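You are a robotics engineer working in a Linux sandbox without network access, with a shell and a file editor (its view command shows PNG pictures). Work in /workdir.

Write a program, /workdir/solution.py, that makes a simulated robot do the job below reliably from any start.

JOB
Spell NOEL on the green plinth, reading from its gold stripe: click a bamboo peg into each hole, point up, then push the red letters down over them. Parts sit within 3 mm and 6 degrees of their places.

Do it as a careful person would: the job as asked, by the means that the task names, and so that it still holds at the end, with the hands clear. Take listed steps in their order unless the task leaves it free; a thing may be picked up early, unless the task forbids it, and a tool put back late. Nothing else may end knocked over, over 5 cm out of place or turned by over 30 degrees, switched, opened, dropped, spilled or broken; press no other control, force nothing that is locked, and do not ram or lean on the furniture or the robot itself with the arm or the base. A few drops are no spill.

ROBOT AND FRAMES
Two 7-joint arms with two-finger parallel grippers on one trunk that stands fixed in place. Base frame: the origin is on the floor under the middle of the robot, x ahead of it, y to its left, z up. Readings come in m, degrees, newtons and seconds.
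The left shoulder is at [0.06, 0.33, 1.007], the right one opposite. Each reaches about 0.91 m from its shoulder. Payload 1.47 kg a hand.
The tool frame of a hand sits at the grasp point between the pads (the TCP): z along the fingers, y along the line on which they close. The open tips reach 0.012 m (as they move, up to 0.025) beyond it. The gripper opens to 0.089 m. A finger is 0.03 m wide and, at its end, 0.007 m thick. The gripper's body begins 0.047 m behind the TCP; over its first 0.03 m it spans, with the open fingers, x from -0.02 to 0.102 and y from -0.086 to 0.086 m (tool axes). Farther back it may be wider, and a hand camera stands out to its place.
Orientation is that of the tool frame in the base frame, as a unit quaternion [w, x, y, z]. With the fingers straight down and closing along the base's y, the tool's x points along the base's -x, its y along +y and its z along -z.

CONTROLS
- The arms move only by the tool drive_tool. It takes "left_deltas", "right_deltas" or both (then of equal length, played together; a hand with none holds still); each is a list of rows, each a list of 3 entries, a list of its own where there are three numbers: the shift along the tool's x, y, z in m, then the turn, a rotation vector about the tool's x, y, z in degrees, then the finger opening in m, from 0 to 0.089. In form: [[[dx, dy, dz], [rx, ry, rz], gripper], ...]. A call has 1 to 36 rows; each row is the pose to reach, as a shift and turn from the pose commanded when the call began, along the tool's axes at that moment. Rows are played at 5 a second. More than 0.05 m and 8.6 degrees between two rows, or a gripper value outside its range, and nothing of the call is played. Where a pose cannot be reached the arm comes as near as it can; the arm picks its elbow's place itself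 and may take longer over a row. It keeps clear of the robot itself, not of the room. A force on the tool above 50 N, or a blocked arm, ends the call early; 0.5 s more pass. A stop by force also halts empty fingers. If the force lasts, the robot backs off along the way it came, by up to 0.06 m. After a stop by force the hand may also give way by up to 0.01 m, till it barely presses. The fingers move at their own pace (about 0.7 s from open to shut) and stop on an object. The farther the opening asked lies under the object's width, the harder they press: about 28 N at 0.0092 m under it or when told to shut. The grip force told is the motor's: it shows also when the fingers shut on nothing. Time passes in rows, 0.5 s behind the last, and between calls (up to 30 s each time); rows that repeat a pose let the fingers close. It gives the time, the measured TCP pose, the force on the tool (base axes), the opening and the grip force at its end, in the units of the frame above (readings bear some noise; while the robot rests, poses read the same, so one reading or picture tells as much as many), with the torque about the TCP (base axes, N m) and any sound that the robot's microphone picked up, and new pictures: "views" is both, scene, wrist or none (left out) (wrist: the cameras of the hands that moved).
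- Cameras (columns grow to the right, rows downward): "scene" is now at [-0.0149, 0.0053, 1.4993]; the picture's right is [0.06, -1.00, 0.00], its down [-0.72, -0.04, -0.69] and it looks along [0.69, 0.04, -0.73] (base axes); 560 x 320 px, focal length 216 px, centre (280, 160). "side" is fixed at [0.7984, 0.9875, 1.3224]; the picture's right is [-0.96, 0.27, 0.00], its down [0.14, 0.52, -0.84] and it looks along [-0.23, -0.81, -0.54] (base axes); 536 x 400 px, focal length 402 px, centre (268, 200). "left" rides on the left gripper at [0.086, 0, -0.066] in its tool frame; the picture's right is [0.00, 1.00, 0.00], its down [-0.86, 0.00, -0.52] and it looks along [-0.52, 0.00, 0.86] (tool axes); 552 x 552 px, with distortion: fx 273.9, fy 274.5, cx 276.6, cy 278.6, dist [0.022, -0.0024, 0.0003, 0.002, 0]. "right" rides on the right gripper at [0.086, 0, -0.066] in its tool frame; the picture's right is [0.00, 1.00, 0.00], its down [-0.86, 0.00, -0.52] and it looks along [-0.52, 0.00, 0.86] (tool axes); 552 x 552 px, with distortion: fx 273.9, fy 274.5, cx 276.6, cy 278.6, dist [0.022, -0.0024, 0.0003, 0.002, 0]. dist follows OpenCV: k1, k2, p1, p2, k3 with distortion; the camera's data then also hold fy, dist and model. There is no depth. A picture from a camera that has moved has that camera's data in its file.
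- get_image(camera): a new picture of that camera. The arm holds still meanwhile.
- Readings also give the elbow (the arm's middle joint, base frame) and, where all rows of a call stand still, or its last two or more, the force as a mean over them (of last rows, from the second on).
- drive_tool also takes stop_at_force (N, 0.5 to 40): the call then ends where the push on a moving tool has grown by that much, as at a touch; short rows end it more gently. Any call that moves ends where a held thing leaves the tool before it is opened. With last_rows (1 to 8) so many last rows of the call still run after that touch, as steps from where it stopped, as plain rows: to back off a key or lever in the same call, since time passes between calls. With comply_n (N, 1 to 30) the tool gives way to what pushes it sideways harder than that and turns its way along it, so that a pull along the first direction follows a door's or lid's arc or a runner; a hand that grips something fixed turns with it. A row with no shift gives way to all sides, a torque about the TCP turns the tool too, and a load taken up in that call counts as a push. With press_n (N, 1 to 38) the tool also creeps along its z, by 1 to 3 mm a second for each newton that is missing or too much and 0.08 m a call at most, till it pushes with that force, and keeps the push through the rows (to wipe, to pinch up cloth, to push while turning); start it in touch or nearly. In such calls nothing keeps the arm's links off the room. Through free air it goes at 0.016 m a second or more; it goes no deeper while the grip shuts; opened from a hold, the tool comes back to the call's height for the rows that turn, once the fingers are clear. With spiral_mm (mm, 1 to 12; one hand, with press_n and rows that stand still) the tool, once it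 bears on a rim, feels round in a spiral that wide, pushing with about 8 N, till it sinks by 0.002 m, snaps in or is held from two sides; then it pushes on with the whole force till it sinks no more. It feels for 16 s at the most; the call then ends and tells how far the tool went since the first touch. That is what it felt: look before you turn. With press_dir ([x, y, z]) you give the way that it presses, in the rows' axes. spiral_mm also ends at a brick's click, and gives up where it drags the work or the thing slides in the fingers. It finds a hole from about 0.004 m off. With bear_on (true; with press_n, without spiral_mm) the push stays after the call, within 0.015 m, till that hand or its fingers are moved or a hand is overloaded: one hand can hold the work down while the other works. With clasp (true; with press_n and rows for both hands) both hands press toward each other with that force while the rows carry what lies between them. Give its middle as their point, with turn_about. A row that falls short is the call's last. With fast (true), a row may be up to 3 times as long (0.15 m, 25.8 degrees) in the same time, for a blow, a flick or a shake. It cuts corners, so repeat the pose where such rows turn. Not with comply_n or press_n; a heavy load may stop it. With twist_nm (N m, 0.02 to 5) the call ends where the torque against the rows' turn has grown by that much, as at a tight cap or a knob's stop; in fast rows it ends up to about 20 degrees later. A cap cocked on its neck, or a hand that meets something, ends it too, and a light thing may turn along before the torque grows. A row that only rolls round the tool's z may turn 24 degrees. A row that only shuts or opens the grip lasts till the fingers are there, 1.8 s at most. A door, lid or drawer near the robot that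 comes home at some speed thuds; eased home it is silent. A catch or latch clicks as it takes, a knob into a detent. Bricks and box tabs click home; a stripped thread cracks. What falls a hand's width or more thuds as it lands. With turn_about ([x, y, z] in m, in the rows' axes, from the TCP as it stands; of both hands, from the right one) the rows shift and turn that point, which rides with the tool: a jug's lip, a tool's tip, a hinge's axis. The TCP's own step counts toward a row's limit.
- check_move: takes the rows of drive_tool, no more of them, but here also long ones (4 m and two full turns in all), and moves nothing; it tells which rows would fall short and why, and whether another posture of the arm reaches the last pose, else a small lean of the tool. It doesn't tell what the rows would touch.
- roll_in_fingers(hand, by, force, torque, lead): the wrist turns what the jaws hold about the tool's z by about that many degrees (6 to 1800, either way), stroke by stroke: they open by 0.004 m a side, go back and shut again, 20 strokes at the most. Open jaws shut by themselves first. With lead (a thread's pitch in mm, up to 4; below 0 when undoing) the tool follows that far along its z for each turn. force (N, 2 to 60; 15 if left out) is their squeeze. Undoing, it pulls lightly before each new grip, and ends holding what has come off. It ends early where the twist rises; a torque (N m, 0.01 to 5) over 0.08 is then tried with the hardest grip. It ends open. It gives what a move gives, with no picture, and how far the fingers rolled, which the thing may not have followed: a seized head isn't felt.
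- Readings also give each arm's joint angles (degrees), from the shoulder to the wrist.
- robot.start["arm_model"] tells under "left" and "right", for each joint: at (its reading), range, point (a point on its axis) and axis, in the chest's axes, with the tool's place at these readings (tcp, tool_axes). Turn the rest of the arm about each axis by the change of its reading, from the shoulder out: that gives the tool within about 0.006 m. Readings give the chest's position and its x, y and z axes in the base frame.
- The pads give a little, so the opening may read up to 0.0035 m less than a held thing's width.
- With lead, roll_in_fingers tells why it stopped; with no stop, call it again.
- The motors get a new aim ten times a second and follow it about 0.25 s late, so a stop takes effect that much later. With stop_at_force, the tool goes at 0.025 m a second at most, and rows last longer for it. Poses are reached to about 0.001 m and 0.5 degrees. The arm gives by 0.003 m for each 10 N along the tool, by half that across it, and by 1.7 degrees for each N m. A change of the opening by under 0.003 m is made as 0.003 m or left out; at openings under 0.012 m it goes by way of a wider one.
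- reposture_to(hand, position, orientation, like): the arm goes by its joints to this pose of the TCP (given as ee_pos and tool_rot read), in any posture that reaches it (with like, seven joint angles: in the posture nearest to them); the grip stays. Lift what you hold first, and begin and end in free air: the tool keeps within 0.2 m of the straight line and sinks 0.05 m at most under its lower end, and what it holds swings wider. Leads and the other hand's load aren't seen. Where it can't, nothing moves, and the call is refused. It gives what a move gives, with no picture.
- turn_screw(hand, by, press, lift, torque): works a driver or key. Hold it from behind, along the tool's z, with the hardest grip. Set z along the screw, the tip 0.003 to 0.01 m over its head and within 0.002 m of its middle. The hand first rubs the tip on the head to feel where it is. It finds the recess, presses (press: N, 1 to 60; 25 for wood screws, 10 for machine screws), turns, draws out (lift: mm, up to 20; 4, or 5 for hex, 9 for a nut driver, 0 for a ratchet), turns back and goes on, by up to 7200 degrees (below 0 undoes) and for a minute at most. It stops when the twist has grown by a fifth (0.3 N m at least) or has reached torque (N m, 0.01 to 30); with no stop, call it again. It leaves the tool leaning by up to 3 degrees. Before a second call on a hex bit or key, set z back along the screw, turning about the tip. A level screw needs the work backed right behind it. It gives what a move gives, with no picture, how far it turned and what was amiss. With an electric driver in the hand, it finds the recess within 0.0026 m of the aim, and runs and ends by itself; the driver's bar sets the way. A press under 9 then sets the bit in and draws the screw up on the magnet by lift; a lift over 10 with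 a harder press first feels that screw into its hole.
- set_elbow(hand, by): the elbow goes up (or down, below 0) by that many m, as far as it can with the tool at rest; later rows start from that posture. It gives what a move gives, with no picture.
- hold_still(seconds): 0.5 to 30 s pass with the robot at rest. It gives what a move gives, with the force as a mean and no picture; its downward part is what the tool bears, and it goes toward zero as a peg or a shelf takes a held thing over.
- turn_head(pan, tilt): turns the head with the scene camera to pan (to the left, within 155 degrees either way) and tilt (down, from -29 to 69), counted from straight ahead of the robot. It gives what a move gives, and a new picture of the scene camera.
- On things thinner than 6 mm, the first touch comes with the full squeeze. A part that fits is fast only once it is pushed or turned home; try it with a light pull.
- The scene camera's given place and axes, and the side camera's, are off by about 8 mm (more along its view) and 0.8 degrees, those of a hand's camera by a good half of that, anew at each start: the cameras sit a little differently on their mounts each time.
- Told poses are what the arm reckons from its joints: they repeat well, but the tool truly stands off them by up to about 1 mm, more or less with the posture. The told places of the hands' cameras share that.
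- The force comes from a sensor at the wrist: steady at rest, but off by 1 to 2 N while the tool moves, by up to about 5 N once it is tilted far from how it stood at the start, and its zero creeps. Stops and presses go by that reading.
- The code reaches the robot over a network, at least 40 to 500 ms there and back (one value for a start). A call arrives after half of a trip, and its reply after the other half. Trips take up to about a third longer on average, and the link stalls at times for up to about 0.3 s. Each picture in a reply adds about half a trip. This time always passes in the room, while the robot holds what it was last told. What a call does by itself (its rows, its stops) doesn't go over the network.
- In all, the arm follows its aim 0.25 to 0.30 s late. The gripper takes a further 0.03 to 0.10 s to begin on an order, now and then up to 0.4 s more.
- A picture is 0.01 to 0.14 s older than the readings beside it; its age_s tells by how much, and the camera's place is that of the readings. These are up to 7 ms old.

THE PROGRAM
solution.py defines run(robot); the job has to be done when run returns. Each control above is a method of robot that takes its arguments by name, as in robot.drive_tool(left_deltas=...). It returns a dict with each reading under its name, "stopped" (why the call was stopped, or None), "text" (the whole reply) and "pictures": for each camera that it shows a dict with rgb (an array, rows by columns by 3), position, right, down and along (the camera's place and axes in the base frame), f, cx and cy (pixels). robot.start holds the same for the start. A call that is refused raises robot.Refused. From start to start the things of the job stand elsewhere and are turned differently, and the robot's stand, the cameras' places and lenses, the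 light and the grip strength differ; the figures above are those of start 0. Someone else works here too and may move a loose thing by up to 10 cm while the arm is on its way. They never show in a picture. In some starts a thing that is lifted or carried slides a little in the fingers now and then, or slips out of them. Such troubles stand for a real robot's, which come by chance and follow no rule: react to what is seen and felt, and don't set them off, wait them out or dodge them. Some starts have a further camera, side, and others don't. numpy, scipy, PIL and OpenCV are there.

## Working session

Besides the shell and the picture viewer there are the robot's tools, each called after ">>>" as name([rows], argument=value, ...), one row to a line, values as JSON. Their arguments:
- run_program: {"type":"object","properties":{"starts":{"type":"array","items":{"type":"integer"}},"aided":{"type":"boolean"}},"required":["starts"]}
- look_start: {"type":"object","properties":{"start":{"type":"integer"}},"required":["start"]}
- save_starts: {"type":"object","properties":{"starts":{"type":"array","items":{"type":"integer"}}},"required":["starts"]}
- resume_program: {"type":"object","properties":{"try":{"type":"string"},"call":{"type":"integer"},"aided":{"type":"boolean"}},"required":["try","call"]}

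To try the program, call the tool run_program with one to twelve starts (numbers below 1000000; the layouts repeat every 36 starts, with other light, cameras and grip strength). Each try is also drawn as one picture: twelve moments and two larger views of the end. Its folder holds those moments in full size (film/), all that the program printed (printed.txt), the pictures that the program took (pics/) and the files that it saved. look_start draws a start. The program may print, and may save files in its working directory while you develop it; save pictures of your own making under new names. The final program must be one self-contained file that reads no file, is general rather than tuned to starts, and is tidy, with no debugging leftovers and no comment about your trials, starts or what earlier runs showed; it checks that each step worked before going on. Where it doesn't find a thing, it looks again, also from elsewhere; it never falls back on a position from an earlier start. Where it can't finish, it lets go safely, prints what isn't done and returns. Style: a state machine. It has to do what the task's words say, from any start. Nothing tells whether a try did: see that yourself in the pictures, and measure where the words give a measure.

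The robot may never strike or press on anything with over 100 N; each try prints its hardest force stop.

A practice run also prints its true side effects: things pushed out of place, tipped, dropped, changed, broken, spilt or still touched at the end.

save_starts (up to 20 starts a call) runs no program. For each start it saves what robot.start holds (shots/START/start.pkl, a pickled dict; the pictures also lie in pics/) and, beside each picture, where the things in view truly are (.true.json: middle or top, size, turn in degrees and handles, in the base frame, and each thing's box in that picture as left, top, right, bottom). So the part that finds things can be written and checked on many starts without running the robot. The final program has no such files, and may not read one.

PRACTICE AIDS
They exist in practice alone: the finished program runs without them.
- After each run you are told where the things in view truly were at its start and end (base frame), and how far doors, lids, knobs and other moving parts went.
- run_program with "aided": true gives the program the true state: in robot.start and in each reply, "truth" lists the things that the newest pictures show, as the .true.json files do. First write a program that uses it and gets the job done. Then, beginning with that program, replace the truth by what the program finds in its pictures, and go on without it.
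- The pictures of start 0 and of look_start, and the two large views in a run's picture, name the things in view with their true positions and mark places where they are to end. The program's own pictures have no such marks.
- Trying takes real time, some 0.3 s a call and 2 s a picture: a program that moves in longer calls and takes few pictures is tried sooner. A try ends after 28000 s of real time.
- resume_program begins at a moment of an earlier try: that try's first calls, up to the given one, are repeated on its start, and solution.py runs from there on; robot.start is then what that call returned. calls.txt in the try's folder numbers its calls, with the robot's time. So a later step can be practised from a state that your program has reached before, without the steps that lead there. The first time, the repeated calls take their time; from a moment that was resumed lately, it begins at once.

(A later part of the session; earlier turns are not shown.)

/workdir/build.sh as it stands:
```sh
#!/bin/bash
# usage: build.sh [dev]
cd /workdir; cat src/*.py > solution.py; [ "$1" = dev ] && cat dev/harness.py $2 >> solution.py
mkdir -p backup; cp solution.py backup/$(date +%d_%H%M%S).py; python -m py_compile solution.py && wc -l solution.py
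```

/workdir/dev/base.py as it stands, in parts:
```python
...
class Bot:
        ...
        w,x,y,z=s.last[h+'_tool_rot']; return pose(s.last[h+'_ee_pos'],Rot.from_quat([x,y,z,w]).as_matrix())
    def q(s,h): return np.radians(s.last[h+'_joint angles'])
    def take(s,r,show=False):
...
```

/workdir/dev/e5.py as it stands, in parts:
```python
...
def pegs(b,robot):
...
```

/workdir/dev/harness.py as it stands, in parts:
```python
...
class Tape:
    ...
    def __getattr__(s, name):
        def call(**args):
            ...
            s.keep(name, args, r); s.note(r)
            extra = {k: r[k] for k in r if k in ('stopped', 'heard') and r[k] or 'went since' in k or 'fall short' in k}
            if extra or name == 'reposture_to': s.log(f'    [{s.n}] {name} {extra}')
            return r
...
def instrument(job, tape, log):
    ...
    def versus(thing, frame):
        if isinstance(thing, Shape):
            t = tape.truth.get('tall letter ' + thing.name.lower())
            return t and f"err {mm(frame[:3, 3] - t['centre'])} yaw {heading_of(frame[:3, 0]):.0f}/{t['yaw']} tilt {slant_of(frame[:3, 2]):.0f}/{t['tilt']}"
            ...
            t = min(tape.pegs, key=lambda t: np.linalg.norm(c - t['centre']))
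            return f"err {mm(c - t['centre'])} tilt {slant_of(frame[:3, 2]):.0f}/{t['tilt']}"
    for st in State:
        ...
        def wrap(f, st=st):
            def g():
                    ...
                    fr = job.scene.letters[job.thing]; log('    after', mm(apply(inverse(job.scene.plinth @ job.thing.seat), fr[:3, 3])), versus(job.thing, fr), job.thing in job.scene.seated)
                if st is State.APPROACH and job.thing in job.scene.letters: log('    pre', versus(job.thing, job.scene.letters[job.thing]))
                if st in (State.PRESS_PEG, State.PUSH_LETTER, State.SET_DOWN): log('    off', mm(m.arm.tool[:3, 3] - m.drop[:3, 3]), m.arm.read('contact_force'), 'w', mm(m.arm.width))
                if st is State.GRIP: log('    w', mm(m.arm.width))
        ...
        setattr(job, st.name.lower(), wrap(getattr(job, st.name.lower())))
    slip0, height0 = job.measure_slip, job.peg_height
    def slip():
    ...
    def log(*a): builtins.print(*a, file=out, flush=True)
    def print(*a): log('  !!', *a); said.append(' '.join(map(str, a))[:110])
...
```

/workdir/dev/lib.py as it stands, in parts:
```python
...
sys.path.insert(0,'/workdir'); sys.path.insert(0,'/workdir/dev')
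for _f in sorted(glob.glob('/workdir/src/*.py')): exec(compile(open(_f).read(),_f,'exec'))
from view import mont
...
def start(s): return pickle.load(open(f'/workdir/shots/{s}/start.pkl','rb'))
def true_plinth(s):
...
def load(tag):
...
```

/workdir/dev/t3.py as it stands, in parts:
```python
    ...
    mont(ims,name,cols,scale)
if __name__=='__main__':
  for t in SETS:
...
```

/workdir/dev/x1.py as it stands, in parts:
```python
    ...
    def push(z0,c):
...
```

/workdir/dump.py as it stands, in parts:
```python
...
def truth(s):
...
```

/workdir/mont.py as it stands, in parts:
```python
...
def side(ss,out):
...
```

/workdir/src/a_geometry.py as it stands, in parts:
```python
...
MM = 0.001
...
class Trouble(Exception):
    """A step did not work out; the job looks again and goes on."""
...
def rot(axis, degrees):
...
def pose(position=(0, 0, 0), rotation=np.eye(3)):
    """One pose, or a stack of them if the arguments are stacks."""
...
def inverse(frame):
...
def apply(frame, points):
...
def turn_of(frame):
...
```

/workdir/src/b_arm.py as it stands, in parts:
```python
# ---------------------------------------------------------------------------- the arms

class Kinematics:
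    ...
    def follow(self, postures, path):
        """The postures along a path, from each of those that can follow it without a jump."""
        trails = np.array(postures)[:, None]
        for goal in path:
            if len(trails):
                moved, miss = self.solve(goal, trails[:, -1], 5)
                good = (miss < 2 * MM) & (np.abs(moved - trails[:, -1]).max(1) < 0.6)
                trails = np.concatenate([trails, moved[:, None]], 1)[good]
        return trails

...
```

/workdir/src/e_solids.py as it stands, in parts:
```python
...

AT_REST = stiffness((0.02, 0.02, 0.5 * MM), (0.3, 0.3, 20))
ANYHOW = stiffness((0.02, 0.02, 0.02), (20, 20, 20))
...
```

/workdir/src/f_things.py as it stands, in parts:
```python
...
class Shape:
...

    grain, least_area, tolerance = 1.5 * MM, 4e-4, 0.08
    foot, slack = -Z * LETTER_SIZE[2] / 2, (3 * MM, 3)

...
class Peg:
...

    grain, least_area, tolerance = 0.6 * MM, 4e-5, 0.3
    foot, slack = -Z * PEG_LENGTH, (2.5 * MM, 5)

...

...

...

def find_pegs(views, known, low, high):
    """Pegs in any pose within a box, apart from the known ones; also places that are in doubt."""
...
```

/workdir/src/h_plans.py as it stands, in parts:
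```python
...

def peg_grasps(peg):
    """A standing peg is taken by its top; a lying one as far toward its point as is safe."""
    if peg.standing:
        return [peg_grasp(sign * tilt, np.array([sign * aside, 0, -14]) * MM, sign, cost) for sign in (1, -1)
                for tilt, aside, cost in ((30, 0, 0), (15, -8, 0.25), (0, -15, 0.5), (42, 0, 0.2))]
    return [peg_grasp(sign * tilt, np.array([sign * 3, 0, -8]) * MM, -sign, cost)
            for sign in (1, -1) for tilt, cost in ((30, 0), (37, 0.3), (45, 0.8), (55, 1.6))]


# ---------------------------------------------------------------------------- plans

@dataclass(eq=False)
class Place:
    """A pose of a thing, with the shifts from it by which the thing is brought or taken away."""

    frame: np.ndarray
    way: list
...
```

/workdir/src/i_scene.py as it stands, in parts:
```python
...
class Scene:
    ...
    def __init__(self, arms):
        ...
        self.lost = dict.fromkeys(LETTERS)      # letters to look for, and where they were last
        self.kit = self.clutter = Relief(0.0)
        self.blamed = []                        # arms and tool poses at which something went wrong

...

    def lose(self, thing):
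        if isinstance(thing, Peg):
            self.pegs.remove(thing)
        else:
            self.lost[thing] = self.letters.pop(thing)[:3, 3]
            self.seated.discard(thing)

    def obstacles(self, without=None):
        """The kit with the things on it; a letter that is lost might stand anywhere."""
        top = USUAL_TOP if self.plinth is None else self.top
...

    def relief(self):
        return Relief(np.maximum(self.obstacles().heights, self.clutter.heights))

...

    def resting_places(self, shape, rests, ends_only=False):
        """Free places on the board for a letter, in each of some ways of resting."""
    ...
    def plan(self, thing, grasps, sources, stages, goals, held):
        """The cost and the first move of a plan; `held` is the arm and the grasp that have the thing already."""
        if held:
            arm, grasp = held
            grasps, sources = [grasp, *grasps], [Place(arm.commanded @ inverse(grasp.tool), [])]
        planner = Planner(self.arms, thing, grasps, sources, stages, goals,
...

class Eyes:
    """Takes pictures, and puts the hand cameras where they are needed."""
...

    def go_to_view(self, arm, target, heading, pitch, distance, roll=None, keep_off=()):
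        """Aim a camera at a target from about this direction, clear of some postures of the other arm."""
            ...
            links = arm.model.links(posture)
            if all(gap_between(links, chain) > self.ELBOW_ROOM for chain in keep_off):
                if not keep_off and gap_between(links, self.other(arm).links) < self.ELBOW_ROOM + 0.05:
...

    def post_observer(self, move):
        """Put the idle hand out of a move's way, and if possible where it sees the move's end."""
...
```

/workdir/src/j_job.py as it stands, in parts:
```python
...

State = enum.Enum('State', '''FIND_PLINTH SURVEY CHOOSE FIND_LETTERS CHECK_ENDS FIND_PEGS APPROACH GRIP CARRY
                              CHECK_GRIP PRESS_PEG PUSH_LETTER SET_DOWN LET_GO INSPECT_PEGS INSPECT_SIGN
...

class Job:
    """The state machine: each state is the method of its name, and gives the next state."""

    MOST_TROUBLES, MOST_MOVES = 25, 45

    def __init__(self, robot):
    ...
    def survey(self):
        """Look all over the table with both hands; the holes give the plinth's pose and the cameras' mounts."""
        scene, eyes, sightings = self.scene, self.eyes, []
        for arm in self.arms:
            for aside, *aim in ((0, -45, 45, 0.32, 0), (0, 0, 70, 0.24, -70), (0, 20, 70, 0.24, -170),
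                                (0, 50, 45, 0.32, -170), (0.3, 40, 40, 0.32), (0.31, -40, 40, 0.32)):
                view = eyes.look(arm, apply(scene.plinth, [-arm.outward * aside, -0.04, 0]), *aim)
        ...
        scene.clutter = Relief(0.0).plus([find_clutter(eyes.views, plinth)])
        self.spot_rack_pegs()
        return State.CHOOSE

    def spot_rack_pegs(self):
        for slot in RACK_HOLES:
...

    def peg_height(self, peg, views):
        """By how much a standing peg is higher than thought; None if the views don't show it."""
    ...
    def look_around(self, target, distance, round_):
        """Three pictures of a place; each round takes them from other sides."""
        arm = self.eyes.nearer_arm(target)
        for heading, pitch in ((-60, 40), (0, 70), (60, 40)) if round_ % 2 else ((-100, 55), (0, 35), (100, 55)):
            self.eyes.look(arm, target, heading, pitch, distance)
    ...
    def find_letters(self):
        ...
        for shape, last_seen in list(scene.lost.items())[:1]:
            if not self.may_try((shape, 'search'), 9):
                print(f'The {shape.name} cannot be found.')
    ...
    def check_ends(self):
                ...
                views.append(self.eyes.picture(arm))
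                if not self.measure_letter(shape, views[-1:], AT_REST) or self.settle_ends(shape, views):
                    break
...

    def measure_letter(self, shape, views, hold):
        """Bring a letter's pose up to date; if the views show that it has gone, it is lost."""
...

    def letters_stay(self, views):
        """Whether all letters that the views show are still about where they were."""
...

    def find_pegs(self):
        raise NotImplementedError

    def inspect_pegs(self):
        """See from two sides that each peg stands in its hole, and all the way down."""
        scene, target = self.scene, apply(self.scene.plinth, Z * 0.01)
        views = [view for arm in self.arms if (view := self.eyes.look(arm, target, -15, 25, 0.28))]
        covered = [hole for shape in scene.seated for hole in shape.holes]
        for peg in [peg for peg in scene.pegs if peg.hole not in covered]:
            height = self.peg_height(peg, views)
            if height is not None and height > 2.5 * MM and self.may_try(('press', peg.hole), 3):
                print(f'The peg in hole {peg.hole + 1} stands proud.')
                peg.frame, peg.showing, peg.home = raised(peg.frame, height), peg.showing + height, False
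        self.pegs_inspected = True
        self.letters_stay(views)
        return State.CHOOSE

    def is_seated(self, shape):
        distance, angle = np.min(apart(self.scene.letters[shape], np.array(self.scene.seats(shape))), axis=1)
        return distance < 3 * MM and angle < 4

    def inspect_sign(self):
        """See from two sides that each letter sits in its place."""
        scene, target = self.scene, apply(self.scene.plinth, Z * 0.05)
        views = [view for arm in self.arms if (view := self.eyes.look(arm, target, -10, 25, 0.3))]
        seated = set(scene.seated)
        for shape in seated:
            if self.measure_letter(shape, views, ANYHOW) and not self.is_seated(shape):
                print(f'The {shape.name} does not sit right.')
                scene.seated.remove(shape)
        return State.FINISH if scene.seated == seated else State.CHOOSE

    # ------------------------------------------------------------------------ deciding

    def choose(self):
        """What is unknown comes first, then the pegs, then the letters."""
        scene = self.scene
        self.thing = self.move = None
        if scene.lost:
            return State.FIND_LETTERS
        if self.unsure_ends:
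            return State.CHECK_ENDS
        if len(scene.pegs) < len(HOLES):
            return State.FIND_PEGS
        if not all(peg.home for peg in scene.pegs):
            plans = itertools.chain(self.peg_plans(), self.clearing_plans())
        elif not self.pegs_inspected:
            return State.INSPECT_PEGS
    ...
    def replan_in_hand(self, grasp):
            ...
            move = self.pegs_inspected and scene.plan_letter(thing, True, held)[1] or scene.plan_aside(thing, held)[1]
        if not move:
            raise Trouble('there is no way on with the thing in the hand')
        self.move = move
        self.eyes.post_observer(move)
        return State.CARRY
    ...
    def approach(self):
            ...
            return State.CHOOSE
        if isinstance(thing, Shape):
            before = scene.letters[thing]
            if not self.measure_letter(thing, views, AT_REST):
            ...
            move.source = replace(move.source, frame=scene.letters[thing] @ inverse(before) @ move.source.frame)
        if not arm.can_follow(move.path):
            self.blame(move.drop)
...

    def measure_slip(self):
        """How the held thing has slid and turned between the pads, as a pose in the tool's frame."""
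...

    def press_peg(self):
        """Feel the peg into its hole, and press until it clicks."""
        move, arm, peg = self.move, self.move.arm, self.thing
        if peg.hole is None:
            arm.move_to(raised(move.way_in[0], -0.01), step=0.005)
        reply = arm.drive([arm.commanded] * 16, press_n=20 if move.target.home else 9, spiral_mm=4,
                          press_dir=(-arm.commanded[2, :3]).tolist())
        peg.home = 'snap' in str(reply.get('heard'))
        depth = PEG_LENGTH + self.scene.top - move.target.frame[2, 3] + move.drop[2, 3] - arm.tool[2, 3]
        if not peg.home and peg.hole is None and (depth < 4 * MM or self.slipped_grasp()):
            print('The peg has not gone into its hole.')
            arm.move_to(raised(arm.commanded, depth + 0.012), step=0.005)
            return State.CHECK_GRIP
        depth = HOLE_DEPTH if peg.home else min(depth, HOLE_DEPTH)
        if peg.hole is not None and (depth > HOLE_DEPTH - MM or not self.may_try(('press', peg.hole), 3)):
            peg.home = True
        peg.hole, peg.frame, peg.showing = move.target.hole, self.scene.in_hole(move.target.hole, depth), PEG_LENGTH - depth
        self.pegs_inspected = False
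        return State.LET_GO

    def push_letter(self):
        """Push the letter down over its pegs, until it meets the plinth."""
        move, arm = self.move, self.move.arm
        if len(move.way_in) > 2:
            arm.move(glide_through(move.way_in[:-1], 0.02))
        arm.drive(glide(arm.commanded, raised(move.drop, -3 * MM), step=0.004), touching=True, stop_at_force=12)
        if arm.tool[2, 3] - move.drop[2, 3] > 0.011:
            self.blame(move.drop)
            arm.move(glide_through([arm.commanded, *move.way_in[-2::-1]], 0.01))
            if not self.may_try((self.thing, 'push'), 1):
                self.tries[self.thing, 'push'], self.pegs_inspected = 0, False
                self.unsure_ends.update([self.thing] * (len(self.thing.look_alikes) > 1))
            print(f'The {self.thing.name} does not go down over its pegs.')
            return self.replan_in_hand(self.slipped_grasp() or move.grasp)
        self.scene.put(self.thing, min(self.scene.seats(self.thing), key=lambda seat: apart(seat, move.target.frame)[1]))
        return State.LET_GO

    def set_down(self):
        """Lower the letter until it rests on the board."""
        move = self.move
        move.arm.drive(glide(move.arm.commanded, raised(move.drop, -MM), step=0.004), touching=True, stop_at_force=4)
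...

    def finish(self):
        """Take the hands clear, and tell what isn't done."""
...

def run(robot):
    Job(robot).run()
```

View /workdir/runs/014_start14/film.png

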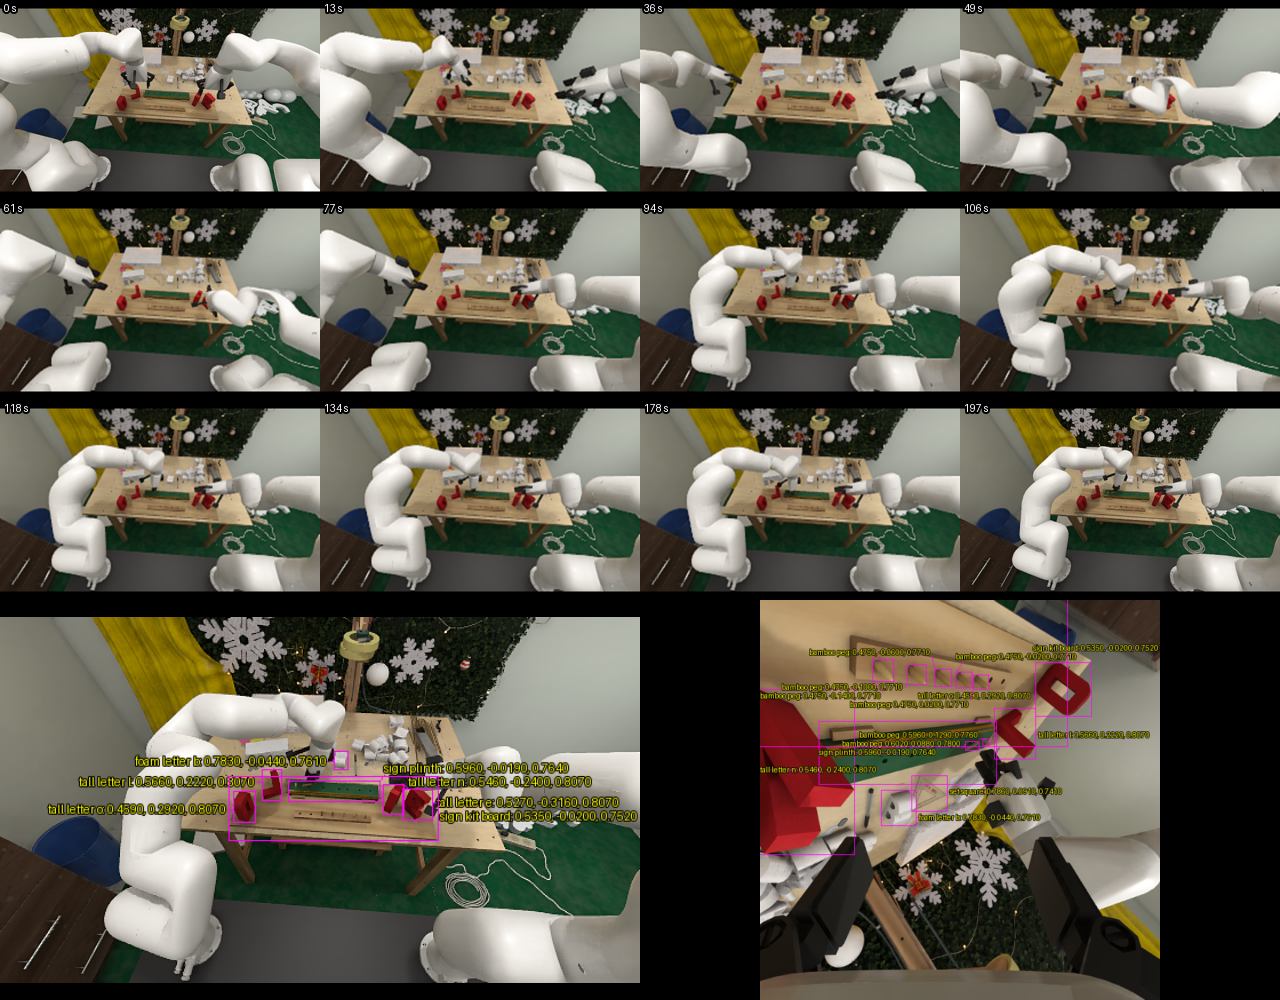

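```bash
cd /workdir && python - <<'E'
import re
def sub(path, old, new, count=1):
    s=open(path).read()
    assert s.count(old)>=1, (path, old)
    assert count!=1 or s.count(old)==1, (path, old, s.count(old))
    open(path,'w').write(s.replace(old,new))
open('dev/edit.py','w').write('''def sub(path, old, new):
    path='/workdir/src/'+path if '/' not in path else path
    s=open(path).read()
    assert s.count(old)==1, (path, old, s.count(old))
    open(path,'w').write(s.replace(old,new))
def between(path, first, after, new):
    """replace from `first` up to (not including) `after`"""
    path='/workdir/src/'+path if '/' not in path else path
    s=open(path).read()
    assert s.count(first)==1, (first, s.count(first))
    i=s.index(first); j=s.index(after,i+len(first)) if after else len(s)
    open(path,'w').write(s[:i]+new+s[j:])
''')
E
cat > dev/p.py <<'E'
from edit import *
sub('b_arm.py','''        trails = np.array(postures)[:, None]
        for goal in path:
''','''        trails = np.array(postures)[:, None]
        rolls = self.roll(np.concatenate([self.forward(trails[:1, 0])[0], path]))
        if np.abs(np.diff(rolls)).max(initial=0) > 180:
            return trails[:0]
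        for goal in path:
''')
sub('f_things.py','''    foot, slack = -Z * LETTER_SIZE[2] / 2, (3 * MM, 3)''','''    foot, slack = -Z * LETTER_SIZE[2] / 2, (6 * MM, 5)''')
between('f_things.py','def find_pegs(views','# ------' if False else None,'''def lying_turns(axis):
    """The two orientations of a lying peg in which its y is level."""
    level = unit(np.cross(Z, axis))
    return np.c_[np.cross(level, axis), level, axis] @ np.array([np.eye(3), rot(Z, 180)])


def find_pegs(views, known, plinth):
    """Pegs in any pose on the table, apart from the known ones; also places that are in doubt."""
    evidence = Evidence(views, 'bamboo', [(peg, peg.frame) for peg in known])
    grid = np.moveaxis(np.mgrid[-0.65:0.65:0.003, -0.25:0.3:0.003, TABLE + 0.003:0.04:0.003], 0, 3).astype(np.float32)
    free = np.flatnonzero(grid[..., 2] > kit_levels(grid[:, :, :1]) + 2 * MM)
    kept, votes = evidence.carve(apply(plinth, grid.reshape(-1, 3)[free]), 1)
    solid = np.zeros(grid.shape[:3], bool)
    solid.ravel()[free[kept[votes >= 2]]] = True
    labels, _ = ndimage.label(solid)
    found, doubtful = [], []
    for label, window in enumerate(ndimage.find_objects(labels), 1):
        points = apply(plinth, grid[window][labels[window] == label])
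        if not 15 < len(points) < 600:
            continue
        middle = points.mean(0)
        axis = np.linalg.svd(points - middle, full_matrices=False)[2][0]
        turns = [np.eye(3), *(lying_turns(sign * way)[0] for way in (axis, unit(axis * [1, 1, 0])) for sign in (1, -1))]
        peg = Peg(None)
        peg.frame = evidence.best(peg, [pose(middle + turn[:, 2] * PEG_LENGTH / 2, turn) for turn in turns], ANYHOW)
        misfit = evidence.misfit(peg, peg.frame)
        leads = [point_lead(view, peg) for view in views]
        if misfit is not None and misfit < 0.15 and (peg.standing or sum(leads) > 3 * MM):
            found.append(peg)
        elif misfit is not None and misfit < 0.5:
            doubtful.append((misfit, middle))
    return found, [middle for _, middle in sorted(doubtful, key=lambda pair: pair[0])]


def point_lead(view, peg):
    """How much wider a peg is at its foot than at its point, if a view shows it near and from the side."""
    sight = peg.frame[:3, 3] - view.camera[:3, 3]
    if np.linalg.norm(sight) > 0.22 or abs(unit(sight) @ peg.frame[:3, 2]) > 0.6:
        return 0.0
    across = np.linspace(-6, 6, 25)[:, None] * MM * unit(np.cross(peg.frame[:3, 2], sight))
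    point, foot = (view.sample(view.bamboo, apply(peg.frame, -Z * depth) + across).clip(0).sum() * 0.5 * MM
                   for depth in (1.5 * MM, PEG_LENGTH - 1.5 * MM))
    return foot - point


''')
between('h_plans.py','def peg_grasps(peg):','# -------','''def peg_grasps(peg):
    """A standing peg is taken by its top; a lying one near its point, or across its middle to move it."""
    if peg.standing:
        return [peg_grasp(sign * tilt, np.array([sign * aside, 0, -14]) * MM, sign, cost + 0.4 * (sign < 0))
                for sign in (1, -1) for tilt, aside, cost in ((30, 0, 0), (15, -8, 0.25), (0, -15, 0.5), (42, 0, 0.2))]
    return [peg_grasp(sign * tilt, np.array([sign * 3, 0, -8]) * MM, -sign, cost)
            for sign in (1, -1) for tilt, cost in ((30, 0), (37, 0.3), (45, 0.8), (55, 1.6))] \\
        + [replace(peg_grasp(sign * tilt, np.array([sign * 3, 0, depth]) * MM, sign * side, cost), seats=False)
           for sign in (1, -1) for tilt, depth, side, cost in ((90, -4, -1, 0), (75, -10, -1, 0.3), (55, -16, -1, 0.5),
                                                               (105, -28, 1, 0.3), (125, -22, 1, 0.5))]


''')
between('i_scene.py','    def lose(self, thing):','    def obstacles','''    def lose(self, thing):
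        if isinstance(thing, Peg):
            self.pegs.remove(thing)
            self.peg_last_seen = thing.frame[:3, 3]
        else:
            self.lost[thing] = self.letters.pop(thing)[:3, 3]
            self.seated.discard(thing)

''')
sub('i_scene.py','''        self.kit = self.clutter = Relief(0.0)
''','''        self.peg_last_seen = None
        self.kit = self.clutter = Relief(0.0)
''')
sub('i_scene.py','''    def resting_places(self, shape, rests, ends_only=False):''','''    def free_spots(self, without):
        """Points on the ends of the board, those with the most room around them first."""
        spots = apply(self.plinth, [[side * x, y, BOARD] for side in (1, -1) for x in (0.24, 0.28, 0.32)
                                    for y in (-0.125, -0.08, -0.035, 0.01)])
        obstacles = self.obstacles(without)
        room = sum(obstacles.under(spots, berth) < self.top + BOARD + MM for berth in (0.03, 0.045, 0.06, 0.08))
        return [spots[index] for index in np.argsort(-room, kind='stable') if room[index]]

    def resting_places(self, shape, rests, ends_only=False):''')
between('i_scene.py','        if peg.standing:\n            sources','class Eyes','''        if peg.standing:
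            sources, stages = [Place(peg.frame @ turn, [0.022 * Z]) for turn in turns], []
        else:
            sources = [Place(pose(peg.frame[:3, 3], turn), [0.03 * Z]) for turn in lying_turns(peg.frame[:3, 2])]
            stages = [Place(pose(spot + turn[:, 2] * PEG_LENGTH / 2 + Z * PEG_RADIUS, turn), [0.03 * Z], 0.5)
                      for spot in self.free_spots(peg)[:10] for heading in range(0, 360, 30)
                      for turn in lying_turns(rot(Z, heading) @ X)]
        goals = [Place(self.in_hole(hole, depth) @ turn, [(depth + 0.012) * Z], cost, True, cost == 0, hole)
                 for hole in holes for turn in turns
                 for depth, cost in ((HOLE_DEPTH, 0), (0.012, 3), (0.009, 3.5), (0.006, 4.5))]
        return self.plan(peg, peg_grasps(peg), sources, stages, goals, held)


''')
sub('i_scene.py','''roll=None, keep_off=()):''','''roll=None, keep_off=(), room=ELBOW_ROOM):''')
sub('i_scene.py','''            if all(gap_between(links, chain) > self.ELBOW_ROOM for chain in keep_off):''','''            if all(gap_between(links, chain) > room for chain in keep_off):''')
sub('i_scene.py','''    def post_observer(self, move):''','''    def look_at_fingers(self, holder):
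        """A near picture, taken by the other hand, of what sticks out between a hand's fingers."""
        arm, target = self.other(holder), apply(holder.tool, Z * 0.03)
        across = holder.tool[:3, 1] * np.sign(holder.tool[:3, 1] @ (target - arm.model.shoulder))
        heading = heading_of(2 * across + unit(target - arm.model.shoulder))
        for distance in (0.23, 0.27):
            if self.go_to_view(arm, target, heading, 20, distance, keep_off=[holder.links], room=0.14):
                break
        return self.picture(arm)

    def post_observer(self, move):''')
open('/workdir/src/i_scene.py','a').write('\n\n\n')

J='j_job.py'
between(J,"State = enum.Enum(","class Job",'''State = enum.Enum('State', """FIND_PLINTH SURVEY CHOOSE FIND_LETTERS CHECK_ENDS FIND_PEGS APPROACH GRIP CARRY
                              CHECK_GRIP PRESS_PEG PUSH_LETTER SET_DOWN LET_GO INSPECT_PEGS INSPECT_SIGN
                              RECOVER PUT_AWAY FINISH DONE""")


''')
sub(J,'''    MOST_TROUBLES, MOST_MOVES = 25, 45
''','''    MOST_TROUBLES, MOST_MOVES, MOST_SEARCHES = 25, 45, 12
''')
sub(J,'''        scene, eyes, sightings = self.scene, self.eyes, []
        for arm in self.arms:
''','''        scene, eyes, sightings = self.scene, self.eyes, []
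        eyes.views = []
        for arm in self.arms:
''')
sub(J,'''        self.spot_rack_pegs()
        return State.CHOOSE
''','''        self.spot_standing_pegs(eyes.views)
        return State.CHOOSE
''')
between(J,'    def spot_rack_pegs(self):','    def peg_height','''    def spot_standing_pegs(self, views):
        """Add the pegs that the views show in the rack or in the plinth's holes."""
        scene = self.scene
        for peg in [*(Peg(scene.plinth @ pose(slot + Z * RACK_SHOWING), RACK_SHOWING) for slot in RACK_HOLES),
                    *(Peg(scene.in_hole(hole, 0.014), PEG_LENGTH - 0.014, hole) for hole in scene.open_holes)]:
            if len(scene.pegs) < len(HOLES) and all(apart(peg.frame, other.frame)[0] > 0.01 for other in scene.pegs):
                height = self.peg_height(peg, views)
                if height is not None:
                    scene.pegs.append(peg)
                    if peg.hole is not None:
                        peg.frame, peg.showing = raised(peg.frame, height), peg.showing + height

''')
sub(J,'''        arm = self.eyes.nearer_arm(target)
        for heading''','''        arm, self.eyes.views = self.eyes.nearer_arm(target), self.eyes.views[-3:]
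        for heading''')
sub(J,'''            if not self.may_try((shape, 'search'), 9):''','''            if not self.may_try((shape, 'search'), self.MOST_SEARCHES):''')
sub(J,'''                if not self.measure_letter(shape, views[-1:], AT_REST) or''','''                if not self.measure(shape, views[-1:], AT_REST) or''')
between(J,'    def measure_letter(self','    def letters_stay','''    def measure(self, thing, views, hold):
        """Bring a thing's pose up to date; if the views show that it has gone, it is lost."""
        evidence = self.scene.evidence(views, thing)
        frame = evidence.refine(thing, self.scene.frame_of(thing), hold)
        misfit = evidence.misfit(thing, frame)
        if misfit is not None and misfit > thing.tolerance:
            print(f'The {thing.name} is not where it was.')
            self.scene.lose(thing)
            self.eyes.views = list(views)
            return False
        if misfit is not None:
            self.scene.put(thing, frame)
        return True

''')
sub('f_things.py','''    grain, least_area, tolerance = 0.6 * MM, 4e-5, 0.3
''','''    name, grain, least_area, tolerance = 'peg', 0.6 * MM, 4e-5, 0.5
''')
between(J,'    def find_pegs(self):','    def inspect_sign','''    def find_pegs(self):
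        """Find the lost pegs in the pictures at hand, or take more: near ones where something shows."""
        scene, views, leads = self.scene, self.eyes.views[-6:], []
        if len(views) >= 3:
            self.spot_standing_pegs(views)
            found, leads = find_pegs(views, scene.pegs, scene.plinth)
            scene.pegs += found[:len(HOLES) - len(scene.pegs)]
        if len(scene.pegs) == len(HOLES):
            self.tries[State.FIND_PEGS] = 0
        elif self.may_try(State.FIND_PEGS, self.MOST_SEARCHES):
            round_ = self.tries[State.FIND_PEGS]
            lead = next((lead for lead in leads if self.may_try((self.tries['move'], *lead.round(2)), 2)), None)
            if lead is not None:
                self.look_around(lead, 0.15, round_)
            elif round_ == 1 and scene.peg_last_seen is not None:
                self.look_around(scene.peg_last_seen * [1, 1, 0] + Z * scene.top, 0.22, round_)
            else:
                self.look_around(self.sweep(round_), 0.26, round_)
        return State.CHOOSE

    def inspect_pegs(self):
        """See from two sides that each peg stands in its hole, and all the way down."""
        scene = self.scene
        views = [view for arm in self.arms
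                 if (view := self.eyes.look(arm, apply(scene.plinth, [-0.07 * arm.outward, 0, 0.01]), -5, 30, 0.25))]
        covered = [hole for shape in scene.seated for hole in shape.holes]
        self.pegs_inspected = True
        for peg in [peg for peg in scene.pegs if peg.hole not in covered]:
            height = self.peg_height(peg, views)
            if height is not None and height > 2.5 * MM and self.may_try(('press', peg.hole), 3):
                print(f'The peg in hole {peg.hole + 1} stands proud.')
                peg.frame, peg.showing, peg.home = raised(peg.frame, height), peg.showing + height, False
        self.letters_stay(views)
        return State.CHOOSE

    def is_seated(self, shape):
        step = min(inverse(np.array(self.scene.seats(shape))) @ self.scene.letters[shape],
                   key=lambda step: np.linalg.norm(turn_of(step)))
        return (np.abs(step[:3, 3]) < [0.006, 0.006, 0.0035]).all() and np.linalg.norm(turn_of(step)) < 6

''')
sub(J,'''            if self.measure_letter(shape, views, ANYHOW) and not''','''            if self.measure(shape, views, ANYHOW) and not''')
sub(J,'''        if len(scene.pegs) < len(HOLES):
            return State.FIND_PEGS
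        if not all(peg.home for peg in scene.pegs):
            plans = itertools.chain(self.peg_plans(), self.clearing_plans())
''','''        if len(scene.pegs) < len(HOLES) and self.tries[State.FIND_PEGS] <= self.MOST_SEARCHES:
            return State.FIND_PEGS
        if not all(peg.home for peg in scene.pegs) or scene.open_holes:
            plans = itertools.chain(self.peg_plans(), self.clearing_plans())
''')
between(J,'        if isinstance(thing, Shape):\n            before','        if not arm.can_follow','''        before = scene.frame_of(thing)
        if not self.measure(thing, views, FAST if isinstance(thing, Peg) and thing.showing < PEG_LENGTH else AT_REST):
            return State.CHOOSE
        distance, angle = apart(before, scene.frame_of(thing))
        if distance > 6 * MM or angle > 6:
            return State.CHOOSE
        move.source = replace(move.source, frame=scene.frame_of(thing) @ inverse(before) @ move.source.frame)
''')
sub('e_solids.py','''AT_REST = stiffness''','''FAST = stiffness((0.05 * MM,) * 3, (0.05,) * 3)
AT_REST = stiffness''')
between(J,'    def measure_slip(self):','    def press_peg','''    def seems_firm(self, view):
        """Whether the hand's own camera shows both ends of a held peg where they should be."""
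        arm, peg = self.move.arm, self.thing
        evidence, planned = self.scene.evidence([view], peg), arm.tool @ inverse(self.move.grasp.tool)
        frame = evidence.refine(peg, planned, stiffness((5 * MM, MM, 5 * MM), (0.7, 5, 0.7), arm.tool[:3, :3]))
        ends = apply(np.array([planned, frame]), [0 * Z, peg.foot])
        shifts = np.linalg.norm(np.diff(view.project(ends), axis=0)[0], axis=1) / view.scale_at(ends[0])
        return evidence.fits(peg, frame, 0.3) and shifts.max() < 2 * MM

    def measure_slip(self, views):
        """How the held thing has slid and turned between the pads, as a pose in the tool's frame."""
        arm, grasp, thing = self.move.arm, self.move.grasp, self.thing
        evidence, tool = self.scene.evidence(views, thing), arm.tool
        held = np.diag([1, min(arm.width / grasp.span, 1), 1, 1]) @ inverse(grasp.tool)
        hold = stiffness((0.02, MM, 0.02), (0.7, 25, 0.7), tool[:3, :3])
        frame = evidence.refine(thing, tool @ held, hold)
        if not evidence.fits(thing, frame, thing.tolerance / 2):
            pivot = pose(Z * (finger_reach(arm.width) - 0.012))
            slips = [pivot @ pose(np.array([x, 0, z]) * thing.grain, rot(Y, angle)) @ inverse(pivot)
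                     for angle in (0, -20, 20, -45, 45, -80, 80) for x, z in ((0, 0), (0, 12), (12, 0), (-12, 0))]
            frame = evidence.best(thing, [frame, *(tool @ slips @ held)], hold)
        if not evidence.fits(thing, frame, thing.tolerance):
            print(f'The {thing.name} in the hand is not seen well.')
            return np.eye(4)
        slip = inverse(tool) @ frame @ inverse(held)
        return pose(slip[:3, 3] * [1, 0, 1], rot(Y, turn_of(slip)[1]))

    def slipped_grasp(self, in_doubt=False):
        """The grasp as it is now, if it differs enough from the planned one to matter."""
        arm, grasp, thing = self.move.arm, self.move.grasp, self.thing
        if not self.has_hold():
            raise Trouble(f'the {thing.name} has left the fingers')
        views = [self.eyes.picture(arm)]
        if isinstance(thing, Shape):
            views.append(self.eyes.picture(self.eyes.other(arm)))
        elif in_doubt or not self.seems_firm(views[0]):
            views.append(self.eyes.look_at_fingers(arm))
        self.eyes.views = []
        if len(views) == 1:
            return None
        tool = grasp.tool @ inverse(self.measure_slip(views))
        moved = np.linalg.norm(apply(inverse(tool), thing.foot) - apply(inverse(grasp.tool), thing.foot))
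        if moved < thing.slack[0] and apart(tool, grasp.tool)[1] < thing.slack[1]:
            return None
        print(f'The {thing.name} has moved by {moved / MM:.0f} mm in the fingers.')
        return replace(grasp, tool=tool)

    def check_grip(self):
        """See how the thing sits in the fingers, and plan anew if it has slid."""
        move, grasp = self.move, self.slipped_grasp()
        if (grasp or not move.arm.is_at(move.way_in[0], 6 * MM)) and self.may_try((self.tries['move'], 'replan'), 5):
            return self.replan_in_hand(grasp or move.grasp)
        if move.target.hole is not None:
            return State.PRESS_PEG
        return State.PUSH_LETTER if move.target.home else State.SET_DOWN

''')
between(J,'    def press_peg(self):','    def finish(self)','''    def press_peg(self):
        """Feel the peg into its hole, and press until it clicks."""
        move, arm, peg = self.move, self.move.arm, self.thing
        if peg.hole is None:
            arm.move_to(raised(move.way_in[0], -0.01), step=0.005)
        reply = arm.drive([arm.commanded] * 16, press_n=20 if move.target.home else 9, spiral_mm=4,
                          press_dir=(-arm.commanded[2, :3]).tolist())
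        peg.home = 'snap' in str(reply.get('heard'))
        miss = arm.tool[:3, 3] - move.drop[:3, 3]
        depth = PEG_LENGTH + self.scene.top - move.target.frame[2, 3] - miss[2]
        entered = 'sank' in str(reply['stopped']) and depth > 4 * MM and np.linalg.norm(miss[:2]) < 5 * MM
        if not (peg.home or entered or peg.hole is not None):
            print('The peg has not gone into its hole.')
            arm.move_to(raised(arm.commanded, depth + 0.012), step=0.005)
            if not self.may_try((self.tries['move'], 'press'), 2):
                return State.PUT_AWAY
            return self.replan_in_hand(self.slipped_grasp(in_doubt=True) or move.grasp)
        depth = HOLE_DEPTH if peg.home else min(depth, HOLE_DEPTH)
        if peg.hole is not None and not self.may_try(('press', peg.hole), 2):
            peg.home = True
        peg.hole, peg.showing = move.target.hole, PEG_LENGTH - depth
        peg.frame, self.pegs_inspected = self.scene.in_hole(peg.hole, depth), False
        return State.LET_GO

    def push_letter(self):
        """Push the letter down over its pegs, until it meets the plinth; a mere jolt doesn't end the push."""
        move, arm, shape = self.move, self.move.arm, self.thing
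        if len(move.way_in) > 2:
            arm.move(glide_through(move.way_in[:-1], 0.02))
        for _ in range(4):
            arm.drive(glide(arm.commanded, raised(move.drop, -3 * MM), step=0.004), touching=True, stop_at_force=12)
            short = arm.tool[2, 3] - move.drop[2, 3]
            if short < 4 * MM or arm.read('contact_force')[2] > 18:
                break
        if short > 0.011:
            print(f'The {shape.name} does not go down over its pegs.')
            self.blame(move.drop)
            arm.move(glide_through([arm.commanded, *move.way_in[-2::-1]], 0.01))
            if not self.may_try((shape, 'push'), 1):
                self.tries[shape, 'push'], self.pegs_inspected = 0, False
                self.unsure_ends.update([shape] * (len(shape.look_alikes) > 1))
            return self.replan_in_hand(self.slipped_grasp() or move.grasp)
        self.scene.put(shape, min(self.scene.seats(shape), key=lambda seat: apart(seat, move.target.frame)[1]))
        return State.LET_GO

    def set_down(self):
        """Lower the thing until it rests on the board."""
        move = self.move
        move.arm.drive(glide(move.arm.commanded, raised(move.drop, -MM), step=0.004), touching=True, stop_at_force=4)
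        self.scene.put(self.thing, move.target.frame)
        return State.LET_GO

    def let_go(self):
        """Open, draw back, and see how the thing has come to rest."""
        move, arm, thing = self.move, self.move.arm, self.thing
        arm.open_to(move.grasp.opening)
        self.holding = False
        arm.move_to(backed(arm.commanded, move.grasp.run_up), step=0.015)
        if isinstance(thing, Shape):
            views = [self.eyes.picture(each) for each in self.arms]
            if self.measure(thing, views, ANYHOW if move.target.home else AT_REST) and self.is_seated(thing):
                self.scene.seated.add(thing)
            self.letters_stay(views)
        elif thing.hole is None:
            self.measure(thing, [self.eyes.picture(arm)], AT_REST)
        return State.CHOOSE

    # ------------------------------------------------------------------------ when things go wrong

    def recover(self):
        """Go on with what is still in the hand; what has left it has to be found again."""
        if not self.holding:
            return State.CHOOSE
        if self.has_hold() and self.may_try((self.tries['move'], 'recover'), 3):
            return self.replan_in_hand(self.slipped_grasp() or self.move.grasp)
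        return State.PUT_AWAY

    def put_away(self):
        """Take what is in the hand to a free part of the board, and let go of it there."""
        scene, arm, grasp = self.scene, self.move.arm, self.move.grasp
        if self.has_hold() and self.may_try((self.tries['move'], 'put away'), 1):
            body = np.vstack([hand_points(round(arm.width, 3)), apply(inverse(grasp.tool), self.thing.sparse)])
            relief = scene.relief(self.thing)
            for spot in scene.free_spots(self.thing):
                goal = pose(spot - Z * (body @ arm.commanded[2, :3]).min() + Z * 0.02, arm.commanded[:3, :3])
                path = next(routes(arm, arm.commanded, goal, body, relief), None)
                if path is not None and len(arm.model.follow(arm.posture, [*path, raised(goal, -0.03)])):
                    arm.move(path)
                    break
        self.empty_hand()
        return State.CHOOSE

    def empty_hand(self):
        """Lower what is in the hand until it touches something, and let go there."""
        if self.holding:
            arm, grasp = self.move.arm, self.move.grasp
            self.holding = False
            self.scene.put(self.thing, arm.tool @ inverse(grasp.tool))
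            self.scene.lose(self.thing)
            self.eyes.views = []
            if self.has_hold():
                floor = raised(arm.commanded, self.scene.top + TABLE - arm.commanded[2, 3])
                arm.drive(glide(arm.commanded, floor, step=0.005), touching=True, stop_at_force=3)
                arm.open_to(grasp.opening)
                arm.move_to(backed(arm.commanded, grasp.run_up))

''')
sub(J,'''        if not move:
            raise Trouble('there is no way on with the thing in the hand')
''','''        if not move:
            print(f'There is no way on with the {thing.name} as it sits in the fingers.')
            return State.PUT_AWAY
''')
sub(J,'''            move = scene.plan_peg(thing, [self.move.target.hole], held)[1] \\
                or scene.plan_peg(thing, scene.open_holes, held)[1]
''','''            wanted = [hole for hole in scene.open_holes if hole == self.move.target.hole]
            move = scene.plan_peg(thing, wanted, held)[1] or scene.plan_peg(thing, scene.open_holes, held)[1]
''')
sub('i_scene.py','''    def relief(self):
        return Relief(np.maximum(self.obstacles().heights, self.clutter.heights))''','''    def relief(self, without=None):
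        return Relief(np.maximum(self.obstacles(without).heights, self.clutter.heights))''')
sub(J,'''            if self.measure_letter''','''            if self.measure''') if 'measure_letter' in open('/workdir/src/'+J).read() else None
E
cd dev && python p.py && cd .. && grep -n "measure_letter\|spot_rack" src/*.py; tail -5 src/h_plans.py; head -3 src/i_scene.py; tail -8 src/f_things.py
```

```text
            self.rehearsed[step] = self.rehearse(*step)
        if self.rehearsed[step] is None:
            self.costs[arm, source, grasp] += 0.25
            self.costs[arm, target, grasp] += np.inf if again else 0.5
        return self.rehearsed[step] is not None
# ---------------------------------------------------------------------------- what is known of the table

class Scene:
    if np.linalg.norm(sight) > 0.22 or abs(unit(sight) @ peg.frame[:3, 2]) > 0.6:
        return 0.0
    across = np.linspace(-6, 6, 25)[:, None] * MM * unit(np.cross(peg.frame[:3, 2], sight))
    point, foot = (view.sample(view.bamboo, apply(peg.frame, -Z * depth) + across).clip(0).sum() * 0.5 * MM
                   for depth in (1.5 * MM, PEG_LENGTH - 1.5 * MM))
    return foot - point
```

```bash
cd /workdir && cat > dev/p.py <<'E'
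from edit import *
J='j_job.py'
open('/workdir/src/h_plans.py','a').write('\n\n')
sub(J,'''        if not all(peg.home for peg in scene.pegs) or scene.open_holes:
            plans = itertools.chain(self.peg_plans(), self.clearing_plans())
''','''        if not all(peg.home for peg in scene.pegs):
            plans = itertools.chain(self.peg_plans(), self.clearing_plans())
        elif scene.open_holes:
            return State.FINISH
''')
sub('i_scene.py','''        if held:
            arm, grasp = held
''','''        if not goals:
            return np.inf, None
        if held:
            arm, grasp = held
''')
sub('f_things.py',"4e-5, 0.5","4e-5, 0.4")
H='/workdir/dev/harness.py'
between(H,'    slip0, height0 =','def run(robot)','''    slip0, height0, firm0, measure0 = job.measure_slip, job.peg_height, job.seems_firm, job.measure
    def slip(views):
        s = slip0(views); m = job.move; fr = m.arm.tool @ s @ inverse(m.grasp.tool); nom = m.arm.tool @ inverse(m.grasp.tool)
        log('    slip foot', mm(apply(fr, job.thing.foot) - apply(nom, job.thing.foot)), 'angle %.1f' % turn_of(s)[1], 'fit', versus(job.thing, fr), 'nominal', versus(job.thing, nom)); return s
    def firm(view):
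        arm, peg = job.move.arm, job.thing
        evidence, planned = job.scene.evidence([view], peg), arm.tool @ inverse(job.move.grasp.tool)
        frame = evidence.refine(peg, planned, stiffness((5 * MM, MM, 5 * MM), (0.7, 5, 0.7), arm.tool[:3, :3]))
        ends = apply(np.array([planned, frame]), [0 * Z, peg.foot])
        shifts = np.diff(view.project(ends), axis=0)[0][:, 1] / view.scale_at(ends[0]); f = firm0(view)
        log('    firm', f, mm(shifts), 'misfit', np.round(evidence.misfit(peg, frame) or -1, 2), 'cam', 'low' if job.move.grasp.tool[2, 0] < 0 else 'high', 'nominal', versus(peg, planned)); return f
    def height(peg, views):
        h = height0(peg, views)
        if h is not None or peg in job.scene.pegs: log('    peg height', peg.hole, h if h is None else mm(h), versus(peg, peg.frame))
        return h
    def measure(thing, views, hold):
        ev = job.scene.evidence(views, thing); fr = ev.refine(thing, job.scene.frame_of(thing), hold); mf = ev.misfit(thing, fr)
        log('    measure', thing.name, 'misfit', mf if mf is None else round(mf, 3), versus(thing, fr)); return measure0(thing, views, hold)
    job.measure_slip, job.peg_height, job.seems_firm, job.measure = slip, height, firm, measure
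''')
sub(H,"                if st is State.APPROACH and job.thing in job.scene.letters: log('    pre', versus(job.thing, job.scene.letters[job.thing]))\n","""                if st is State.FIND_PEGS:
                    for p in job.scene.pegs:
                        if p.showing == PEG_LENGTH: log('    loose', mm(job.scene.local(p.frame[:3, 3])), 'heading %.0f' % heading_of(p.frame[:3, 2]), versus(p, p.frame))
""")
sub(H,"{mm(c - t['centre'])} tilt {slant_of(frame[:3, 2]):.0f}/{t['tilt']}\"","{mm(c - t['centre'])} tilt {slant_of(frame[:3, 2]):.0f}/{t['tilt']}\" + (f\" yaw {t.get('yaw')}\" if t['tilt'] > 45 else '')")
sub(H,"extra = {k: r[k] for k","extra = {k[-9:]: (r[k][11:90] if k == 'stopped' else r[k]) for k")
sub(H,"if extra or name == 'reposture_to': s.log","if extra: s.log")
E
cd dev && python p.py && cd .. && ./build.sh dev && cat > dev/t8.py <<'E'
from lib import *
def make(s):
    rd=dict(start(s)); arms=[Arm(None,rd,h) for h in('left','right')]; sc=Scene(arms); sc.set_plinth(true_plinth(s)); th,_=truth(s)
    sc.clutter=Relief(0).plus([apply(sc.plinth,CL)])
    for k in LETTERS:
        t=th['tall letter '+k.name.lower()]; z=t['centre'][2]
        rest=np.eye(3) if z>.8 else (rot(Y,90*FL) if z>.77 else rot(X,90*FL))
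        sc.put(k,pose(t['centre'],rot(Z,t['yaw'])@rest))
    sc.pegs=[Peg(sc.plinth@pose(h+Z*.026),.026) for h in RACK_HOLES]
    return sc
CL=np.load('dev/cl.npy'); FL=1
def desc(m): 
    f=lambda T:'%d/%d'%(slant_of(-T[:3,2]),m.arm.model.roll(T))
    return f"{m.arm.side[0]}{'' if m.grasp.seats else 'W'}:{f(m.pick)}>{f(m.drop)}"
def do(sc,m):
    m.arm.commanded=m.path[-1]; m.arm.readings[m.arm.side+'_joint angles']=np.degrees(m.trail[-1]).tolist()
if __name__=='__main__':
  FL=int(sys.argv[2]) if len(sys.argv)>2 else 1
  for s in eval(sys.argv[1]):
    sc=make(s); out=[]; t0=time.time()
    if FL==1:
      for i,p in enumerate(sc.pegs):
        c,m=sc.plan_peg(p,[i])
        if m: p.frame,p.hole,p.showing=m.target.frame,i,.02; do(sc,m); out.append(f"{c:.1f}{desc(m) if c>3 else m.arm.side[0]}")
        else: out.append('FAIL')
      print(s,'pegs %.1fs'%(time.time()-t0),*out,end=' | ')
    for i,p in enumerate(sc.pegs): p.frame,p.showing=sc.plinth@pose(HOLES[i]+Z*.02),.02
    out=[]; t0=time.time()
    for n in range(12):
        todo=[k for k in LETTERS if k not in sc.seated]
        if not todo: break
        pl=[(*sc.plan_letter(k,False),k) for k in todo]; c,m,k=min(pl,key=lambda p:p[0])
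        if c>=4: pl=[(*sc.plan_letter(k,True),k) for k in todo]; c,m,k=min(pl,key=lambda p:p[0])
        if not m: out.append('FAIL '+''.join(k.name for k in todo)); break
        do(sc,m); out.append(f"{k.name}{c:.1f}"+(desc(m) if c>4 else '')+(f"^{slant_of(m.target.frame[:3,2]):.0f}" if m.target.home else '*'))
        if m.target.home: sc.seated.add(k); sc.put(k,sc.seats(k)[0])
        else: sc.put(k,m.target.frame)
    print(s,'%.1fs'%(time.time()-t0),*out,flush=True)
E
time python dev/t8.py "[0,7,21]"
```

```text
2287 solution.py
0 pegs 0.3s 0.8l 0.6l 0.6l 0.6l 0.8l 0.8l FAIL | 0 7.5s N1.7^0 O1.9^0 E7.4r:0/-14>0/73* E4.6l:74/-99>15/105^5 L10.1lW:14/90>15/116* L7.3lW:44/89>45/86* L2.9^0
7 pegs 0.4s 0.7l 0.7l 0.7l 0.6l 0.8l 0.8l 0.6l | 7 1.1s O0.9^0 N0.9^0 E1.2^0 L1.4^0
21 pegs 0.4s 1.1l 0.7l 0.7l 0.9l 1.6l 2.6r 1.5r | 21 4.6s O4.5l:30/79>30/-83^5 N6.4rW:0/-12>0/48* N4.1l:30/15>30/-87^5 E9.1r:15/74>15/87* E6.5r:29/74>31/-100^10 L8.2l:0/-78>0/-115* L6.0r:45/-153>45/-91^5
real	0m14.957s
user	0m14.905s
sys	0m0.140s
```

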